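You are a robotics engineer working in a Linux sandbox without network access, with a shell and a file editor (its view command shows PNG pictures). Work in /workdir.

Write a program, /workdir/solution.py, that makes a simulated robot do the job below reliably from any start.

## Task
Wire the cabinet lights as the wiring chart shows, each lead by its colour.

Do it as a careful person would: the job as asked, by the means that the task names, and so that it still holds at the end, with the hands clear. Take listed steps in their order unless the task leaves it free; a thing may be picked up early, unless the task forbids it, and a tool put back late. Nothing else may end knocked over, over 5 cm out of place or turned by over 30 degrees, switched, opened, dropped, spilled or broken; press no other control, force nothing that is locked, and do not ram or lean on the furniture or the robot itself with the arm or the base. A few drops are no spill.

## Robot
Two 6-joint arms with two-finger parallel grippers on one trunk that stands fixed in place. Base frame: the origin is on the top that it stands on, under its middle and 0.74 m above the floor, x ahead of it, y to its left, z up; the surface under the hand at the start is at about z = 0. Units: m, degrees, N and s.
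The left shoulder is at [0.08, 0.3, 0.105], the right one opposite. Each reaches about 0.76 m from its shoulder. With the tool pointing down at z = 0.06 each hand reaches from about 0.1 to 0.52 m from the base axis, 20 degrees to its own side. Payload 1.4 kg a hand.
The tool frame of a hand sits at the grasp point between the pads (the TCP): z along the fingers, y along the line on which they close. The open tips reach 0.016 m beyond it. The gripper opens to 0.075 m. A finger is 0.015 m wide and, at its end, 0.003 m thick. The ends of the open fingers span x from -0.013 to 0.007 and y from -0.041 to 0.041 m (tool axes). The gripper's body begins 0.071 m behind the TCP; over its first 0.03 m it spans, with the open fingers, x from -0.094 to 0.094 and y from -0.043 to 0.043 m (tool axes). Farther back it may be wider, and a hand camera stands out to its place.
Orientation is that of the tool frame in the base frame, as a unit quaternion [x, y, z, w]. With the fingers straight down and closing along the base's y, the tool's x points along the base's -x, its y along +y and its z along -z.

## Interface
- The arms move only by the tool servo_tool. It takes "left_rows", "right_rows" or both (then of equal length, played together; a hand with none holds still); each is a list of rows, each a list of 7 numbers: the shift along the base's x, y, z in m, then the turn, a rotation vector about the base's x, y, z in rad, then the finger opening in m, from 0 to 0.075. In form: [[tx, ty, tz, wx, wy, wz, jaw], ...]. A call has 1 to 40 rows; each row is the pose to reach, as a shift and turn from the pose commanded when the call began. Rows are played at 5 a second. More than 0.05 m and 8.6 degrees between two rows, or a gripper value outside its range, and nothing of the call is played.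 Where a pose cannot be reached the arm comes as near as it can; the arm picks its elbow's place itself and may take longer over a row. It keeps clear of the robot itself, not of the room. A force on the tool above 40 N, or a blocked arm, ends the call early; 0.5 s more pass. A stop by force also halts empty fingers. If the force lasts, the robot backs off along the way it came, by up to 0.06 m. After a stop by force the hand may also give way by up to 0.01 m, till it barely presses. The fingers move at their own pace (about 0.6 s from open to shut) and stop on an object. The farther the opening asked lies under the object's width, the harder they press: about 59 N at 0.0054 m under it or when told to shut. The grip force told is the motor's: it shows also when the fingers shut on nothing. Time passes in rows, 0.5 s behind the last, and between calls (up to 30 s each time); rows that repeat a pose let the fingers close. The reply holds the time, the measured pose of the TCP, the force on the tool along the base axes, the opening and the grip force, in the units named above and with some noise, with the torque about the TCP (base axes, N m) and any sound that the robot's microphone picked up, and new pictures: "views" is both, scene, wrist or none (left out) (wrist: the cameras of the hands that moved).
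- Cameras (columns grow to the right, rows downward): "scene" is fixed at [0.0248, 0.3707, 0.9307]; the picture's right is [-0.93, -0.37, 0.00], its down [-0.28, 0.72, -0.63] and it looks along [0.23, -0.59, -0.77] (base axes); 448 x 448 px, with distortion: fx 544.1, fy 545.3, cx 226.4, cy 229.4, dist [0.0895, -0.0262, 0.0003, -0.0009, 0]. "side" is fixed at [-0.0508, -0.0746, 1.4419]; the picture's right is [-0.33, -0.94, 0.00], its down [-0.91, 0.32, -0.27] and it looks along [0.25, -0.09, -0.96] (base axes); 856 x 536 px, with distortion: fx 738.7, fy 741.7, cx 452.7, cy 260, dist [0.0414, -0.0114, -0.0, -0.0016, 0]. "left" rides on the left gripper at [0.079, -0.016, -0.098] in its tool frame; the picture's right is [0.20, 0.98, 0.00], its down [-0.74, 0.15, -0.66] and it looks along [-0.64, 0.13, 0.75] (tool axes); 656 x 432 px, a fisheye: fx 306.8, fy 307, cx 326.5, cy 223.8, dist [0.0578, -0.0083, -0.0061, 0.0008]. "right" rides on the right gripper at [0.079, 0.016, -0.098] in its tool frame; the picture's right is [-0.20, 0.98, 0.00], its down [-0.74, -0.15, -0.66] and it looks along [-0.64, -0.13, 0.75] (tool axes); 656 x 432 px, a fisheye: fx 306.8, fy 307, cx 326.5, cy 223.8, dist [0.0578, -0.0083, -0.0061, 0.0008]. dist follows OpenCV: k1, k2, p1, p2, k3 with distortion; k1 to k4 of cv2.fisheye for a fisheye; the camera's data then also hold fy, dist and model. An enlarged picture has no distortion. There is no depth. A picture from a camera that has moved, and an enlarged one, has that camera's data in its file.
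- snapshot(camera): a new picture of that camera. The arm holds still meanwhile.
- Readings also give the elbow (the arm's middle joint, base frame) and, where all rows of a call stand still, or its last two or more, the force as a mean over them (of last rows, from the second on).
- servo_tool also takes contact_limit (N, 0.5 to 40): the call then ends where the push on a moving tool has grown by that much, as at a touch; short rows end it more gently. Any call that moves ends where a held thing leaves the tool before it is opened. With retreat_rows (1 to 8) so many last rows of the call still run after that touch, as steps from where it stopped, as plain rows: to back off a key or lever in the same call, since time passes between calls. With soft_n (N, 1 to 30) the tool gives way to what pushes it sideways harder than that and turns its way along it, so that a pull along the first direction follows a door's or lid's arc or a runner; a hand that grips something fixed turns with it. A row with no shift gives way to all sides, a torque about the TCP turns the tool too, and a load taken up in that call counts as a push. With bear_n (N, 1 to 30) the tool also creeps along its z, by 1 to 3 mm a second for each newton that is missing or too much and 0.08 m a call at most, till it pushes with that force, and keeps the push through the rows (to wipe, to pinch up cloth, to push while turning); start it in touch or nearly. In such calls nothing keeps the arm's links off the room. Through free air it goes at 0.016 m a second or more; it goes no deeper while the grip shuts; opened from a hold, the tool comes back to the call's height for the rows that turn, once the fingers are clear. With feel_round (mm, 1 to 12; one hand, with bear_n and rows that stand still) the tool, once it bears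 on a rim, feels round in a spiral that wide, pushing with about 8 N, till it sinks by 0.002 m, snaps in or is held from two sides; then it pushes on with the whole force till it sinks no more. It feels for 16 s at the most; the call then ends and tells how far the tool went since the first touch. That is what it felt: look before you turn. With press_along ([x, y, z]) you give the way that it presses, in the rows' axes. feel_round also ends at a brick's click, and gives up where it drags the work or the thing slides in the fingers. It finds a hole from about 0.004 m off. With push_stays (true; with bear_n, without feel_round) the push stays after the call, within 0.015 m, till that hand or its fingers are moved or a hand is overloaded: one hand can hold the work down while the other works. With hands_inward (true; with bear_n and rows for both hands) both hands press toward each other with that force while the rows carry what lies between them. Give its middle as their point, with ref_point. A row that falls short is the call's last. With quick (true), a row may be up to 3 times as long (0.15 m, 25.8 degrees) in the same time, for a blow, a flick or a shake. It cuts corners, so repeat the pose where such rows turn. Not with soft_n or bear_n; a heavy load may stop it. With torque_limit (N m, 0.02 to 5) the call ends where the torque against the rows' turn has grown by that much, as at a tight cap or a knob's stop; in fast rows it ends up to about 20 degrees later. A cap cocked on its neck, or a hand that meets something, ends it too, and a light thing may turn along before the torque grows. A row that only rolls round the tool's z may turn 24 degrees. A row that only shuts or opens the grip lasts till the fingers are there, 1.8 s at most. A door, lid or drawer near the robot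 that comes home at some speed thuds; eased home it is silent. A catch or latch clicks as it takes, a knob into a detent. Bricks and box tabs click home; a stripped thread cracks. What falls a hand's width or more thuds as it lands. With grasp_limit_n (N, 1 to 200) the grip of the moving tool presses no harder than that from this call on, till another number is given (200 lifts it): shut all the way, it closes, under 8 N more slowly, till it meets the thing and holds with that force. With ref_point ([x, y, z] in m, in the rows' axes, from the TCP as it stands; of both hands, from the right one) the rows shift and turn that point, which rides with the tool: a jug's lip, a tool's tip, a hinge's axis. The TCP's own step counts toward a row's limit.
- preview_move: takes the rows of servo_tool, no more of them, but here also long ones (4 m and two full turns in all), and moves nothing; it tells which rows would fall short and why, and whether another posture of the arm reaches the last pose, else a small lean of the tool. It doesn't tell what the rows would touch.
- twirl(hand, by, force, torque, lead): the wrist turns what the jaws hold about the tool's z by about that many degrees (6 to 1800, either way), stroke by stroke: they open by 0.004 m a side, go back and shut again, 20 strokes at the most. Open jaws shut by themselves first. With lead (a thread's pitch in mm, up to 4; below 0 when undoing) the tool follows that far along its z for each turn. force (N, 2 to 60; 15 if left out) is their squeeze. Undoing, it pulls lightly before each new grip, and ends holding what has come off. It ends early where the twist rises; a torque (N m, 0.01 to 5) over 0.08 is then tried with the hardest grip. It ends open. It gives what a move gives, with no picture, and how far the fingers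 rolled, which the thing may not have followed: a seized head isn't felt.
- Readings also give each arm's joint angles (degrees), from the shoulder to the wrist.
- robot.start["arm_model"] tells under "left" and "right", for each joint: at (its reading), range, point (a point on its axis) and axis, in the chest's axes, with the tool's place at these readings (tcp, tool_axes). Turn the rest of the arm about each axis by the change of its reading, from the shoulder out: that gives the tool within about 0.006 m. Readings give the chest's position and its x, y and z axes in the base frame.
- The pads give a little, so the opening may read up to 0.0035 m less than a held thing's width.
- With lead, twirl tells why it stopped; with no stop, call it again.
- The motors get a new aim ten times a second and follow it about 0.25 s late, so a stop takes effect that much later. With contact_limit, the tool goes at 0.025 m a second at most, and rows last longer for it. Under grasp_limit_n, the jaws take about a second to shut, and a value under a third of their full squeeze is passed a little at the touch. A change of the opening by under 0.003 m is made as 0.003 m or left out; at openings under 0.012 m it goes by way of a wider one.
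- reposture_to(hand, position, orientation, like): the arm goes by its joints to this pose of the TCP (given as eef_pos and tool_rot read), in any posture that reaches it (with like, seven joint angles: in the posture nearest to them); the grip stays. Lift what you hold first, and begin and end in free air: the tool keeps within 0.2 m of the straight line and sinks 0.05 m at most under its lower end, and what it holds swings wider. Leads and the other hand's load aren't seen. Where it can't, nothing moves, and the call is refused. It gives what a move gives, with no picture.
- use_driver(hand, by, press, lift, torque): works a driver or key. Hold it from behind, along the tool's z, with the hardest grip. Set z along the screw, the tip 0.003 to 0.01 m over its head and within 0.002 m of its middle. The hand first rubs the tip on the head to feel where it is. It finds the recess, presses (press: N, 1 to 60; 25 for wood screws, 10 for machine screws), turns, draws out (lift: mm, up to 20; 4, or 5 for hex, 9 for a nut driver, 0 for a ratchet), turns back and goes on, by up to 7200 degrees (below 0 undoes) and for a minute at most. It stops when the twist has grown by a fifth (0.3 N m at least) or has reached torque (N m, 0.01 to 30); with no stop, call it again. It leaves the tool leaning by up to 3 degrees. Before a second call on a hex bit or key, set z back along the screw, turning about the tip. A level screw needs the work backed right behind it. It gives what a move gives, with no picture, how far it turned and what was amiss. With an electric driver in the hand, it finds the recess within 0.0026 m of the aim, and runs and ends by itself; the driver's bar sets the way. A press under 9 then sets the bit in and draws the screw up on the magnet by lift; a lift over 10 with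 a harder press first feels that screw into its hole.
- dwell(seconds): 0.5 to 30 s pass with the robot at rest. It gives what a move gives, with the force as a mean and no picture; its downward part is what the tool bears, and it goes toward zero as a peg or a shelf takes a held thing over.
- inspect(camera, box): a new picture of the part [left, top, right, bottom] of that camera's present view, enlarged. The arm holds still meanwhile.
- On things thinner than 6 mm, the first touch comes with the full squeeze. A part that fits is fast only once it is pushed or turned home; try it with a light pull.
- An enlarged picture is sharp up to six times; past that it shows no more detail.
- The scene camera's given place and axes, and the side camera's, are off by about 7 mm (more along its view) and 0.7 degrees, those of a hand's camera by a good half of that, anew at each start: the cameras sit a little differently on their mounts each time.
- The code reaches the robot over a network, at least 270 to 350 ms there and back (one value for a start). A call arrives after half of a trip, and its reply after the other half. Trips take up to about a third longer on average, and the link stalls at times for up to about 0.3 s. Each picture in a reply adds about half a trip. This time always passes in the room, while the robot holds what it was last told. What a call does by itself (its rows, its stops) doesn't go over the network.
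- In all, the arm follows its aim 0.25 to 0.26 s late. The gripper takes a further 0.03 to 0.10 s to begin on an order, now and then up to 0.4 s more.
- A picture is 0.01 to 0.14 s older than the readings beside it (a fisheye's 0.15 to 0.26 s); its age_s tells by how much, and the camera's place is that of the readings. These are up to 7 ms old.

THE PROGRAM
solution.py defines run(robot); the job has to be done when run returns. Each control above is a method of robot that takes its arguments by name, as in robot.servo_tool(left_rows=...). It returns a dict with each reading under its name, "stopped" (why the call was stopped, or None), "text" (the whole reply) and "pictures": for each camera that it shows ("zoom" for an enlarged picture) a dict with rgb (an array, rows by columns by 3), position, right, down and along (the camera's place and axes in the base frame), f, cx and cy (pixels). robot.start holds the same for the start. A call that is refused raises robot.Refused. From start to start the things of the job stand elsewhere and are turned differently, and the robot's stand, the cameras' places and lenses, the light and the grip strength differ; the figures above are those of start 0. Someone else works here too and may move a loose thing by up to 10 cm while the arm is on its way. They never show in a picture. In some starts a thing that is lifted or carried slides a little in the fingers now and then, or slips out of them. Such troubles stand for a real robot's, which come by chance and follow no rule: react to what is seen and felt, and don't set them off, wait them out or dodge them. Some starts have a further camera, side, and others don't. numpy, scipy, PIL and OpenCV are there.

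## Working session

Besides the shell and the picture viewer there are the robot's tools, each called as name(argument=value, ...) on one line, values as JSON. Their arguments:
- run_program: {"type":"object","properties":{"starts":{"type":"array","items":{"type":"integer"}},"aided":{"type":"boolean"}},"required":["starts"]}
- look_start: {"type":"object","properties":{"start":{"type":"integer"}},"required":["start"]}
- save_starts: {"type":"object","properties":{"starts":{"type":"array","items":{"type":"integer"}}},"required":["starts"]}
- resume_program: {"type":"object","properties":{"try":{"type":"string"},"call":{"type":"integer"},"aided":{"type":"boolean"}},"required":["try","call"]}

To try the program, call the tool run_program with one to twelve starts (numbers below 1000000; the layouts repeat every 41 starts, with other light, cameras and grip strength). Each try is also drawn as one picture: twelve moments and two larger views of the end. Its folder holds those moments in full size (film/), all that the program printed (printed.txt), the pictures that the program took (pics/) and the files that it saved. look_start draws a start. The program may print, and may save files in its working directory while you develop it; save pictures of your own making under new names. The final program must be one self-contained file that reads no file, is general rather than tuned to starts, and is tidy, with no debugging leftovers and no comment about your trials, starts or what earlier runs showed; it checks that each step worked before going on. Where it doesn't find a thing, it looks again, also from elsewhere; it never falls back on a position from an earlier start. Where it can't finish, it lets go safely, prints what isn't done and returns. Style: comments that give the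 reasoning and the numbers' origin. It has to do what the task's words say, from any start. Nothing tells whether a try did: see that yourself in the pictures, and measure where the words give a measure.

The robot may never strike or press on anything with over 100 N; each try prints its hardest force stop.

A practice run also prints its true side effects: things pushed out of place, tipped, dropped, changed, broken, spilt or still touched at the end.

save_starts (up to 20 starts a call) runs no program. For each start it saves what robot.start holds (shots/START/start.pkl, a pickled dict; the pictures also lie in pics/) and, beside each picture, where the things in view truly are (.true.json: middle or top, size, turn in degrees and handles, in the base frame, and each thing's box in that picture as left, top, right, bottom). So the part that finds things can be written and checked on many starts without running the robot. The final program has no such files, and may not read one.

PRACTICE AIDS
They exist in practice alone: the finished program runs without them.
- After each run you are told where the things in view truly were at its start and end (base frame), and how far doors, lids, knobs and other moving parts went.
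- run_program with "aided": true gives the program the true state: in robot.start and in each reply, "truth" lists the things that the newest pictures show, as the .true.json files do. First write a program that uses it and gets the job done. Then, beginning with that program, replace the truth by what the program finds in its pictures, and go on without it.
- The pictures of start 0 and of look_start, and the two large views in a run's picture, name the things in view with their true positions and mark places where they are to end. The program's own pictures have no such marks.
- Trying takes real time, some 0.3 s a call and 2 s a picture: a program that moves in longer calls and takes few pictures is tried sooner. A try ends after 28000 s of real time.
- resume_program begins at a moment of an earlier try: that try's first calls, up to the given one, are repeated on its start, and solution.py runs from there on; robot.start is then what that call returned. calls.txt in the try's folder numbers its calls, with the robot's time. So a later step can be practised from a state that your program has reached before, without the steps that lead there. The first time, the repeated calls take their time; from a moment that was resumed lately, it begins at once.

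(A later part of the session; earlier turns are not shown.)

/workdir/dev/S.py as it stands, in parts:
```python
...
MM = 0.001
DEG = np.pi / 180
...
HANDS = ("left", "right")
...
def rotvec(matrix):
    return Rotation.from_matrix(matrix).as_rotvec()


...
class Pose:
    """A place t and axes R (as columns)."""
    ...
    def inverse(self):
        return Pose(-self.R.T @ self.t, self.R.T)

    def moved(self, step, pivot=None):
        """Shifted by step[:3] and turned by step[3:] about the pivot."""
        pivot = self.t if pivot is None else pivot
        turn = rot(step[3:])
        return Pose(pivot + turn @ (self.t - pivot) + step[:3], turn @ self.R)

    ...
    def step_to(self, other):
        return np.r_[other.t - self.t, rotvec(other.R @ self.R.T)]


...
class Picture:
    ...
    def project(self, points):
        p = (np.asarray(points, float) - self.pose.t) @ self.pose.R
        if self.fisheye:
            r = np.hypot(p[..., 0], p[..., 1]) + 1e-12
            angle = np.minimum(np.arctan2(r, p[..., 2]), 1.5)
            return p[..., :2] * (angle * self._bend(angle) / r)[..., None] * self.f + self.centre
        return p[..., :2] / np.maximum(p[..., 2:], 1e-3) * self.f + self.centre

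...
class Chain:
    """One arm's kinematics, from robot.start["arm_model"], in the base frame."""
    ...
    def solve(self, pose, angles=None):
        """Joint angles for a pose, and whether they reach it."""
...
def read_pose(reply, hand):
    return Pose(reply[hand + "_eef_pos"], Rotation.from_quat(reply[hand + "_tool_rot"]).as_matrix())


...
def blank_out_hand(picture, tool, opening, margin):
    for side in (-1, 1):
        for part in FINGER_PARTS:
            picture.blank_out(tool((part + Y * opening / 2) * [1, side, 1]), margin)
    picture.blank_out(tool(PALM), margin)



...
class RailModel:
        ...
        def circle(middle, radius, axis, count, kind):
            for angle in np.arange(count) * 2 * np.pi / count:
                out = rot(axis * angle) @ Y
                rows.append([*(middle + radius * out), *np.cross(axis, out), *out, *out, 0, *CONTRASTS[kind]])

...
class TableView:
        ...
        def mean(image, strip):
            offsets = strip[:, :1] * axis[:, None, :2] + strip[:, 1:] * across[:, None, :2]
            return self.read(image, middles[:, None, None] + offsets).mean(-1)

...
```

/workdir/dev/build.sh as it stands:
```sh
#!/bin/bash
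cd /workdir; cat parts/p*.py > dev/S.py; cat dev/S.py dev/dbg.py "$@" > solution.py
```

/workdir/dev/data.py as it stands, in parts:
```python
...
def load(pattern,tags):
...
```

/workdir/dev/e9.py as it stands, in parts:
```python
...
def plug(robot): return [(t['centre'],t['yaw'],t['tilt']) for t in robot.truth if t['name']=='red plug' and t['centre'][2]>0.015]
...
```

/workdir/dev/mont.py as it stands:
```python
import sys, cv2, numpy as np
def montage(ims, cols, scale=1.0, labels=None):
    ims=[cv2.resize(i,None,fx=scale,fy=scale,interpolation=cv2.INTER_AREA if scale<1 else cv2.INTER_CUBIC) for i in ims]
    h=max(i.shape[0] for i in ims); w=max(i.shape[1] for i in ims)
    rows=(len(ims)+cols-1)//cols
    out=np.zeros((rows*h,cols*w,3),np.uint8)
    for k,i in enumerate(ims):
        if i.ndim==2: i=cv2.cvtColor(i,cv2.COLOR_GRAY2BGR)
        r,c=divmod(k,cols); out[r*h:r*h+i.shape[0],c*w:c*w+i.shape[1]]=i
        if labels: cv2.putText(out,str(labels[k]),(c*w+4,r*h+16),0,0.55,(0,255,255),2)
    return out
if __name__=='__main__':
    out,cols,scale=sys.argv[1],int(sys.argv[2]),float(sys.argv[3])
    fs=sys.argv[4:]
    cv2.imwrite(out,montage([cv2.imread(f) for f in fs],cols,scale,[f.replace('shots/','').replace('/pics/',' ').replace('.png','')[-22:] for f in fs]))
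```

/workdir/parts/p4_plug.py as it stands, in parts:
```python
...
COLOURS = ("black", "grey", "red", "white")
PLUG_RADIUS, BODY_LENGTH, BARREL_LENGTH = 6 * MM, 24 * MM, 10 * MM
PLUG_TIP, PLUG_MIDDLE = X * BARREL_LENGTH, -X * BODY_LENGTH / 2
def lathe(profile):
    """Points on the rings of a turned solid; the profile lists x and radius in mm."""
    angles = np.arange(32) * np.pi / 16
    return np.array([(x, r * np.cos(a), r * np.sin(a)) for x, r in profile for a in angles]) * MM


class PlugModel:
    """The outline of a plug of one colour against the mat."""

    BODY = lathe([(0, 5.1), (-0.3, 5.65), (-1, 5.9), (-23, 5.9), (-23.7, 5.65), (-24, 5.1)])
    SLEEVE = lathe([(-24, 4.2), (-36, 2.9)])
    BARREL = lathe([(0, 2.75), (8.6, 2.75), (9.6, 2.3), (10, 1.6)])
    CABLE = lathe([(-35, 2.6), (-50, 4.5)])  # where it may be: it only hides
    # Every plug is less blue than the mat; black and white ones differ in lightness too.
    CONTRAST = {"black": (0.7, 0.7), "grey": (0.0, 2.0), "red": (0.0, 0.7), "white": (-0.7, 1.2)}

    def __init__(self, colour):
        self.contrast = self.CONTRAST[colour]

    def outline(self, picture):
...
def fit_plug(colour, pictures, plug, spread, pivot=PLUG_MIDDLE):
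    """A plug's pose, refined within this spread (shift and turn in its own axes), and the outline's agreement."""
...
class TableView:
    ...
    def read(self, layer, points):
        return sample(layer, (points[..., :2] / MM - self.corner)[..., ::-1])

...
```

View /workdir/dev/m.png

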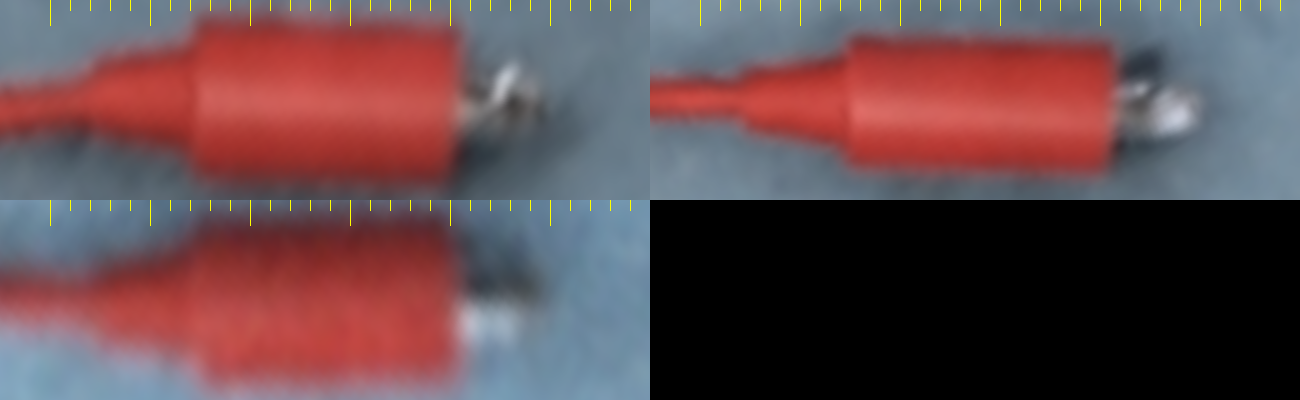

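```bash
cd /workdir && python - <<'EOF'
s=open('parts/p4_plug.py').read()
s=s.replace("6 * MM, 24 * MM, 10 * MM","6 * MM, 26 * MM, 10 * MM")
s=s.replace("BODY = lathe([(0, 5.1), (-0.3, 5.65), (-1, 5.9), (-23, 5.9), (-23.7, 5.65), (-24, 5.1)])","BODY = lathe([(0.2, 5.2), (-0.2, 5.8), (-1, 6.1), (-25.4, 6.1), (-26.2, 5.8), (-26.6, 5.2)])")
s=s.replace("SLEEVE = lathe([(-24, 4.2), (-36, 2.9)])","SLEEVE = lathe([(-26.6, 4.1), (-36, 2.9)])")
open('parts/p4_plug.py','w').write(s)
EOF
bash dev/build.sh; cat > dev/t15.py <<'EOF'
from data import *
from mont import montage
import time,sys
def draw(p,plug,colour,col=(0,255,0),im=None):
    cam=p.pose; p.pose=plug.inverse()@cam
    pts=PlugModel(colour).outline(p)[0]; px=p.project(pts); b=p.project(np.array([[0,0,0],[0.01,0,0]])); p.pose=cam
    for q in px: cv2.circle(im,tuple((q*16).astype(int)),16,col,-1,cv2.LINE_AA,4)
    cv2.circle(im,tuple((b[1]*16).astype(int)),30,(0,0,255),-1,cv2.LINE_AA,4)
if __name__=='__main__':
  ims=[];lab=[]
  for r,n,ps,tool,T in load('01[78]*',('held',)):
    c,t,R=n['extra']; P=tool@Pose(t,R)
    p=ps[1]; p.usable[:]=0; p.usable[4:-4,4:-4]=1; blank_out_hand(p,tool,n['opening'],0.004)
    t0=time.time()
    Q,ag=fit_plug(c,[p],P,[5*MM,0.5*MM,1.5*MM,1e-4,4*DEG,1*DEG])
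    d=P.inverse()@Q
    print(r,c,n['opening'],round(ag,2),np.round(d.t*1000,1),np.round(rotvec(d.R)/DEG,1),round(time.time()-t0,2))
    im=ps[1].rgb[...,::-1].copy(); im[p.usable==0]//=2; draw(p,Q,c,im=im); ims.append(im); lab.append(f'{r[-7:]} {ag:.2f}')
  cv2.imwrite('dev/m.png',montage(ims,4,0.7,lab))
EOF
python dev/t15.py
```

```text
017_start9 black 0.011 0.17 [-3.6 -0.8 -2.1] [ 0.  -0.3  0.3] 0.09
017_start9 grey 0.011 0.28 [-2.1  0.2 -0.3] [ 0.   2.6 -0.5] 0.1
017_start9 red 0.0108 0.0 [ 2.   0.1 -0.5] [-0.   1.5  0. ] 0.05
017_start9 white 0.0106 0.14 [-1.6  0.1 -0.1] [ 0.  -1.4 -0.2] 0.06
018_start1 black 0.0108 0.0 [ 4.4 -0.1  0.7] [-0.  -0.6 -0. ] 0.08
018_start1 grey 0.0108 0.0 [-0. -0.  0.] [-0.  0.  0.] 0.01
018_start1 white 0.0108 0.0 [-0.6 -0.2  1.3] [-0.  -0.6 -0.3] 0.05
018_start14 black 0.0108 1.0 [-2.4  0.8 -0.5] [-0.  -3.  -0.6] 0.08
018_start14 grey 0.011 0.84 [-8.1  0.2  1. ] [ 0.  -0.3 -1. ] 0.09
018_start14 white 0.0108 0.56 [-4.4  1.2 -1.2] [-0.  -3.7 -1. ] 0.1
018_start25 black 0.0108 0.91 [-9.4 -0.2  0.4] [-0.  -0.7 -0. ] 0.08
018_start25 grey 0.0107 0.0 [ 0.  0. -0.] [-0. -0. -0.] 0.01
018_start25 white 0.011 0.0 [ 0.  0. -0.] [ 0.  0. -0.] 0.0
018_start40 black 0.0109 1.0 [ 0.7 -0.   0.5] [ 0.  -2.   0.3] 0.08
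018_start40 grey 0.0109 0.86 [-2.6 -0.1  0.7] [-0.  -1.4 -0. ] 0.08
018_start40 white 0.0109 1.0 [-12.9  -0.8   1.3] [-0.  -0.  -0.1] 0.08
```

View /workdir/dev/m.png

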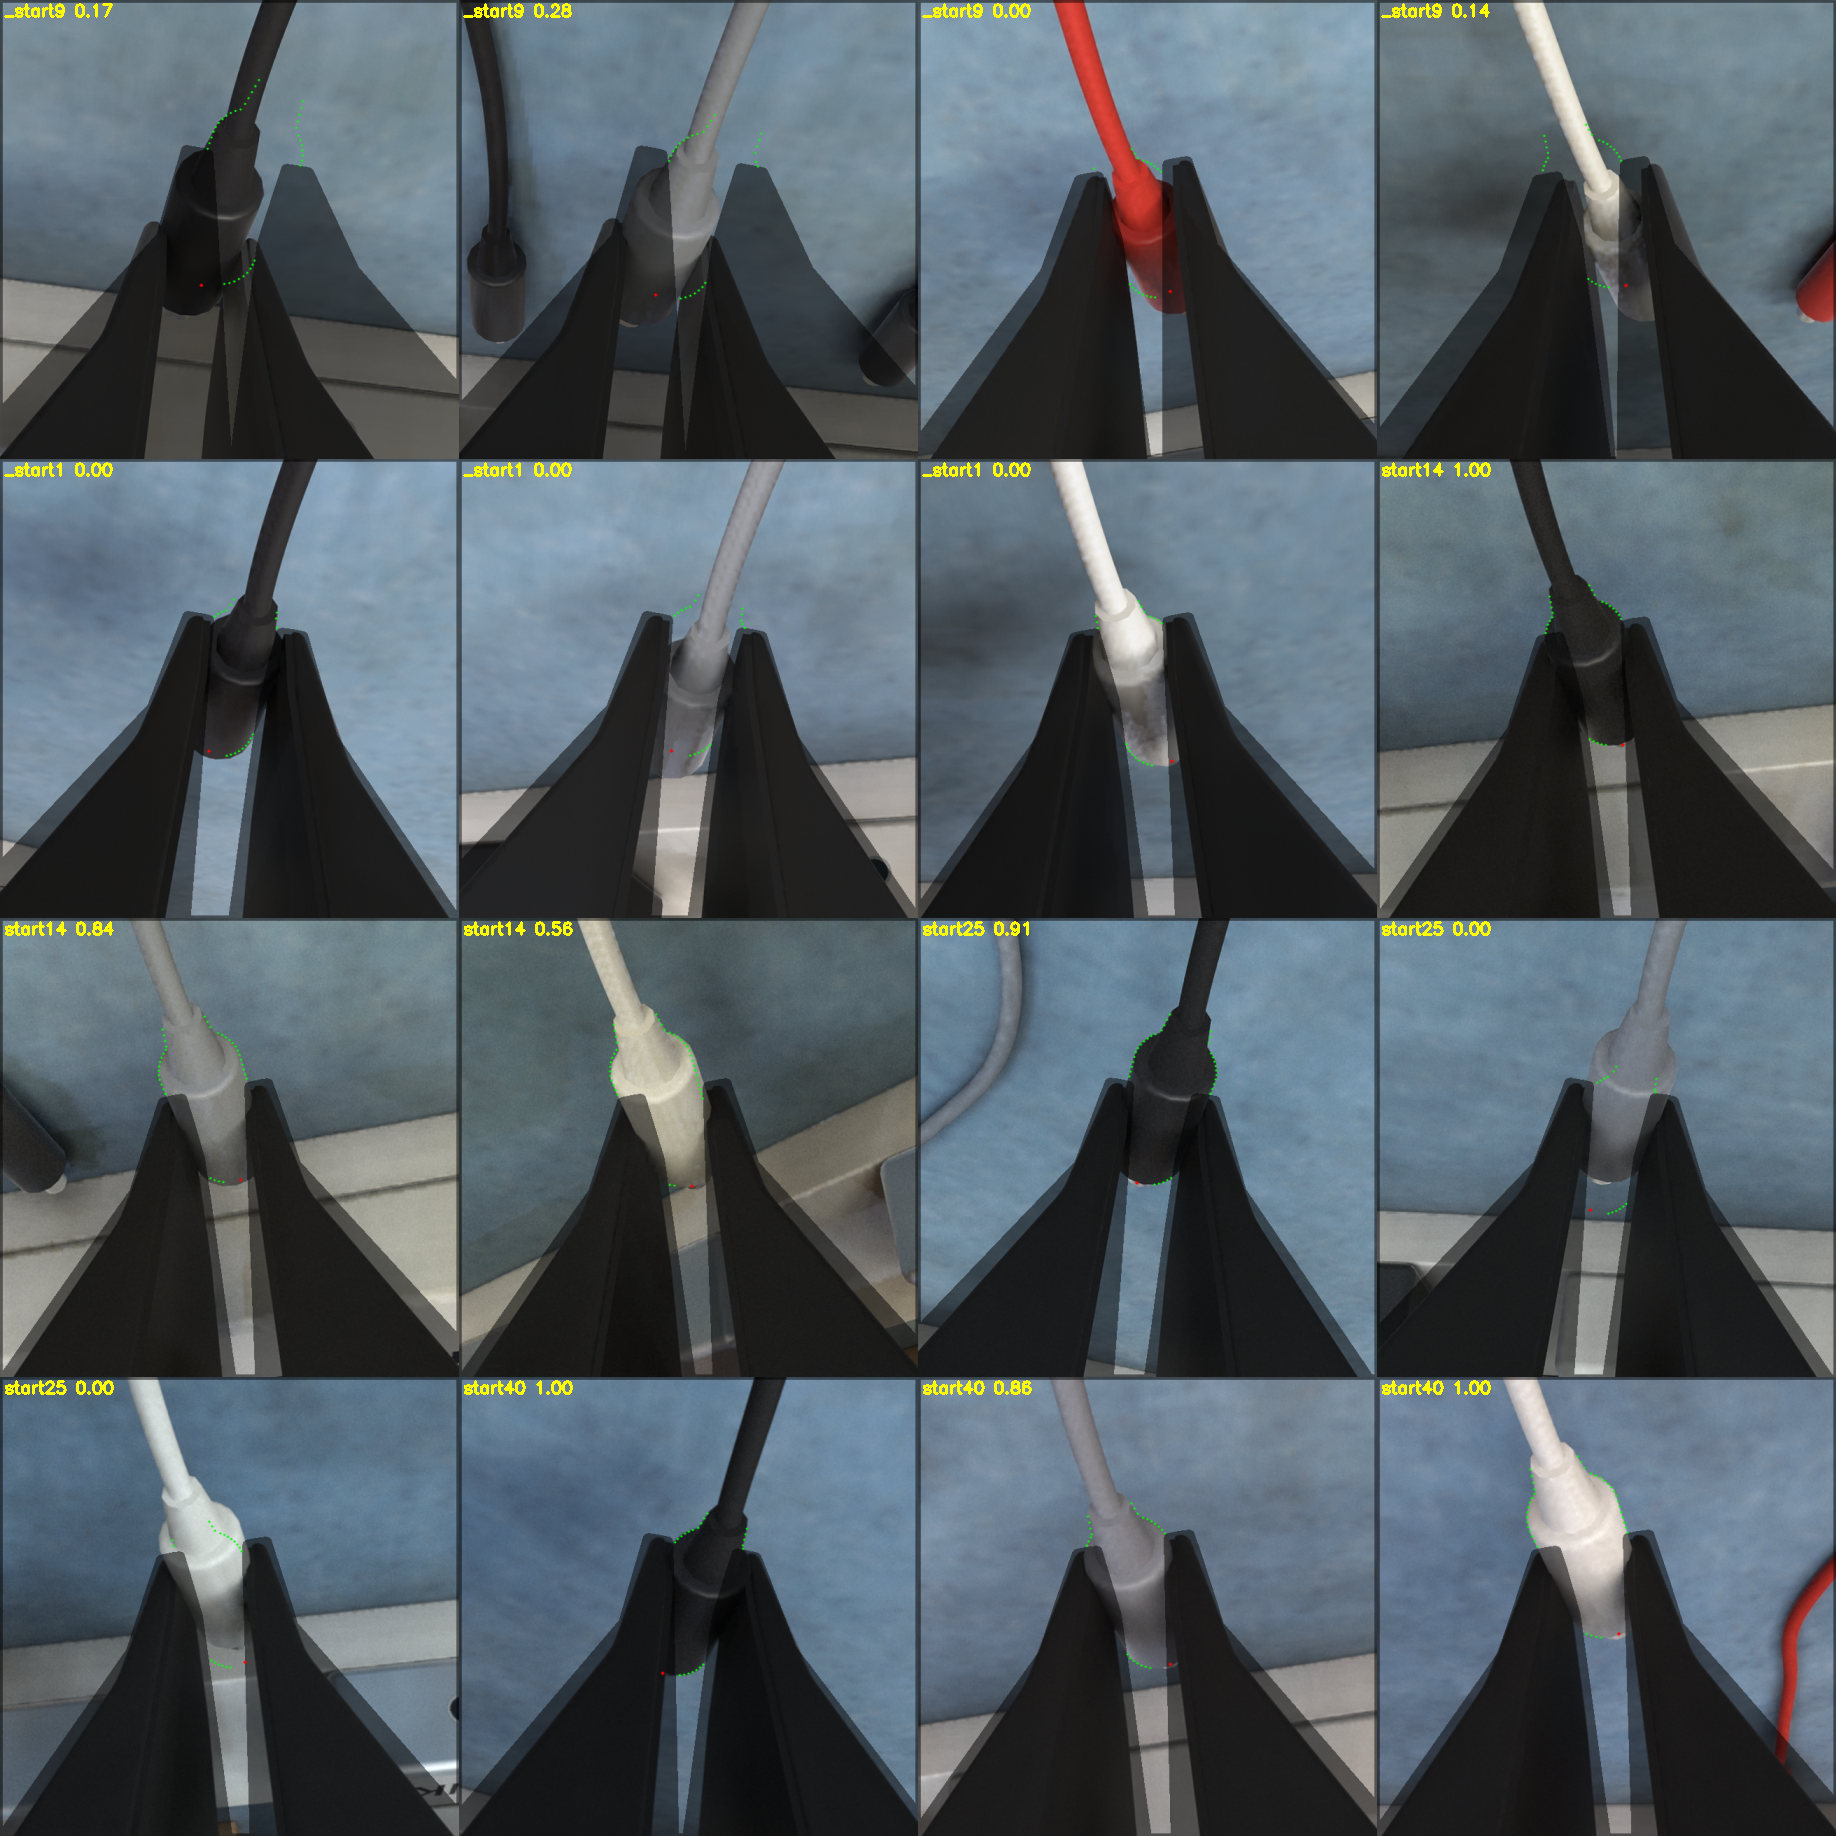

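```bash
cd /workdir && cat runs/018_start14/out.txt | cut -c1-260 | head -40; cat > dev/t16.py <<'EOF'
from data import *
import sys
for r in sorted(glob.glob('/workdir/runs/'+sys.argv[1])):
    L=pickle.load(open(r+'/log.pkl','rb')); st=L[0][2]
    for h in HANDS:
        ch=Chain(st,h); aim=read_pose(st,h); q0=np.array(st[h+'_joint angles'])[Chain.JOINTS]*DEG; rows=[]
        for name,k,o in L[1:]:
            if name!='servo_tool' or h+'_rows' not in k: continue
            R=np.array(k[h+'_rows']); prev=aim.moved(R[-3,:6]) if len(R)>2 else aim
            aim=read_pose(o,h) if o['stopped'] else aim.moved(R[-1,:6])
            q=np.array(o[h+'_joint angles'])[Chain.JOINTS]*DEG
            qr,_=ch.solve(read_pose(o,h),q); qa,_=ch.solve(aim,qr); qp,_=ch.solve(prev,qa)
            rows.append(np.r_[(qa-qr)/DEG,(qa-qp)/DEG,read_pose(o,h).step_to(aim)[:3]*1000])
        rows=np.array(rows)
        if not len(rows): continue
        out=''
        for j in range(6):
            p=rows[rows[:,6+j]>0.3,j]; n=rows[rows[:,6+j]<-0.3,j]
            out+=f' | {np.median(p):5.2f} {np.median(n):5.2f}' if len(p) and len(n) else ' |   --      '
        print(r[-11:],h[0],out,' xyz',rows[:,12:].mean(0),rows[:,12:].std(0))
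print(np.c_[ch.low,ch.high].T/DEG); print(ch.points,ch.axes,ch.rest/DEG)
EOF
python dev/t16.py '01[78]*'
```

```text
True 0.8
True 0.87
view 0.23 0 0
tips True
survey True 0.82 2.2 [-0.  -0.  -0.4] [0.2 0.1 0. ]
view 0.2 20 1
survey True 0.82 4.5 [ 0.2 -0.2 -0.3] [ 0.2 -0.1  0.1]
chart True 0.75 3.2 [-0.5  0.   0.2] [ 0.1 -0.2 -0.2]
view 0.23 0 0
tips True
survey True 0.84 8.2 [-0.3 -0.1 -0.6] [ 0.3 -0.  -0.2]
view 0.23 0 0
survey True 0.92 1.1 [-0.  -0.1 -0. ] [ 0.1 -0.2  0. ]
chart True 0.82 10.3 [-0.5 -0.9  0.9] [-0.2  0.1 -0. ]
{'stopped': None, 'text': 'every row is in reach', 'every row is in reach': ''}
hover True 0.78 6.0 [-0.2 -0.2  0.5] [-0.5 -0.2  0.2]
black 0.0108
held True 0.78 5.6 [ 0.3  0.7 -0.5] [-0.3 -0.2  0.2]
{'stopped': None, 'text': 'every row is in reach', 'every row is in reach': ''}
hover True 0.81 3.9 [-0.5  0.4  0.7] [-0.2 -0.1  0.2]
grey 0.011
held True 0.78 2.6 [ 0.6 -0.5 -0.4] [-0.2 -0.   0. ]
{'stopped': None, 'text': 'every row is in reach', 'every row is in reach': ''}
hover True 0.74 18.7 [ 0.1 -1.9  0. ] [ 0.5  0.1 -0.2]
white 0.0108
held True 0.7 7.6 [ 1.3 -0.3 -0.3] [0.4 0.  0.1]
/017_start9 l  |  0.05 -0.06 |   --       | -0.06 -0.21 |  0.36 -0.25 |   --       |  0.65 -0.59  xyz [ 1.05 -0.78 -0.07] [1.37 0.6  0.71]
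/017_start9 r  |  0.13 -0.09 |  0.25 -0.15 | -0.16 -0.25 |  0.44 -0.42 |  0.57 -0.60 |  0.54 -0.71  xyz [ 1.32  1.38 -0.46] [1.71 1.47 1.44]
/018_start1 l  | -0.09  0.05 |  0.13 -0.19 |  0.14 -0.20 |  0.28 -0.88 |  0.60 -0.28 |  0.45 -0.67  xyz [ 1.28  0.05 -0.27] [2.49 1.42 0.73]
/018_start1 r  |  0.06 -0.11 |  0.30 -0.20 | -0.01 -0.19 |  0.53 -0.57 |  0.76 -0.28 |  0.44 -0.58  xyz [ 0.59  0.04 -0.12] [2.24 1.3  0.54]
018_start14 l  | -0.01 -0.20 |   --       |   --       |  0.48 -1.07 |  0.71 -0.10 |  0.47 -0.77  xyz [ 0.35 -0.67 -1.42] [1.01 1.2  0.83]
018_start14 r  |  0.07  0.03 |  0.35 -0.23 |  0.09 -0.34 |  0.69 -0.93 |  0.64 -0.84 |  0.58 -0.52  xyz [ 2.36  0.45 -0.61] [3.78 1.15 1.66]
018_start25 l  |  0.05 -0.04 |  0.38 -0.24 |  0.06 -0.24 |  0.34 -0.76 |  0.58 -0.27 |  0.46 -0.59  xyz [ 1.43 -0.11 -0.58] [1.86 1.17 1.02]
018_start25 r  |  0.22  0.18 |  0.33 -0.57 |  0.23 -0.36 |  0.48 -0.95 |   --       |  0.46 -0.43  xyz [ 0.62  0.55 -0.41] [1.63 0.74 1.4 ]
018_start40 l  |  0.09 -0.00 |  0.30 -0.22 |  0.00 -0.35 |  0.66 -0.53 |  0.63 -0.57 |  0.49 -0.67  xyz [ 1.14 -1.28 -0.61] [1.83 1.26 1.2 ]
018_start40 r  |  0.00 -0.11 |  0.25 -0.15 |  0.19 -0.33 |  0.55 -0.60 |  0.28 -0.45 |  0.51 -0.76  xyz [ 1.11  0.4  -0.24] [1.25 1.   0.99]
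[[-148.  -88.    2.  -88.    2. -118.]
 [ 173.  118.  175.   88.  178.  118.]]
[[ 0.06 -0.3   0.06]
 [ 0.08 -0.3   0.11]
 [ 0.19 -0.3   0.34]
 [ 0.44 -0.3   0.37]
 [ 0.48 -0.3   0.3 ]
 [ 0.44 -0.3   0.26]] [[ 0.    0.    1.  ]
 [-0.    1.    0.  ]
 [-0.    1.    0.  ]
 [-0.    1.    0.  ]
 [-1.   -0.   -0.01]
 [ 0.01  0.01 -1.  ]] [ 0.26 24.84 72.84 81.94 89.62  0.77]
```

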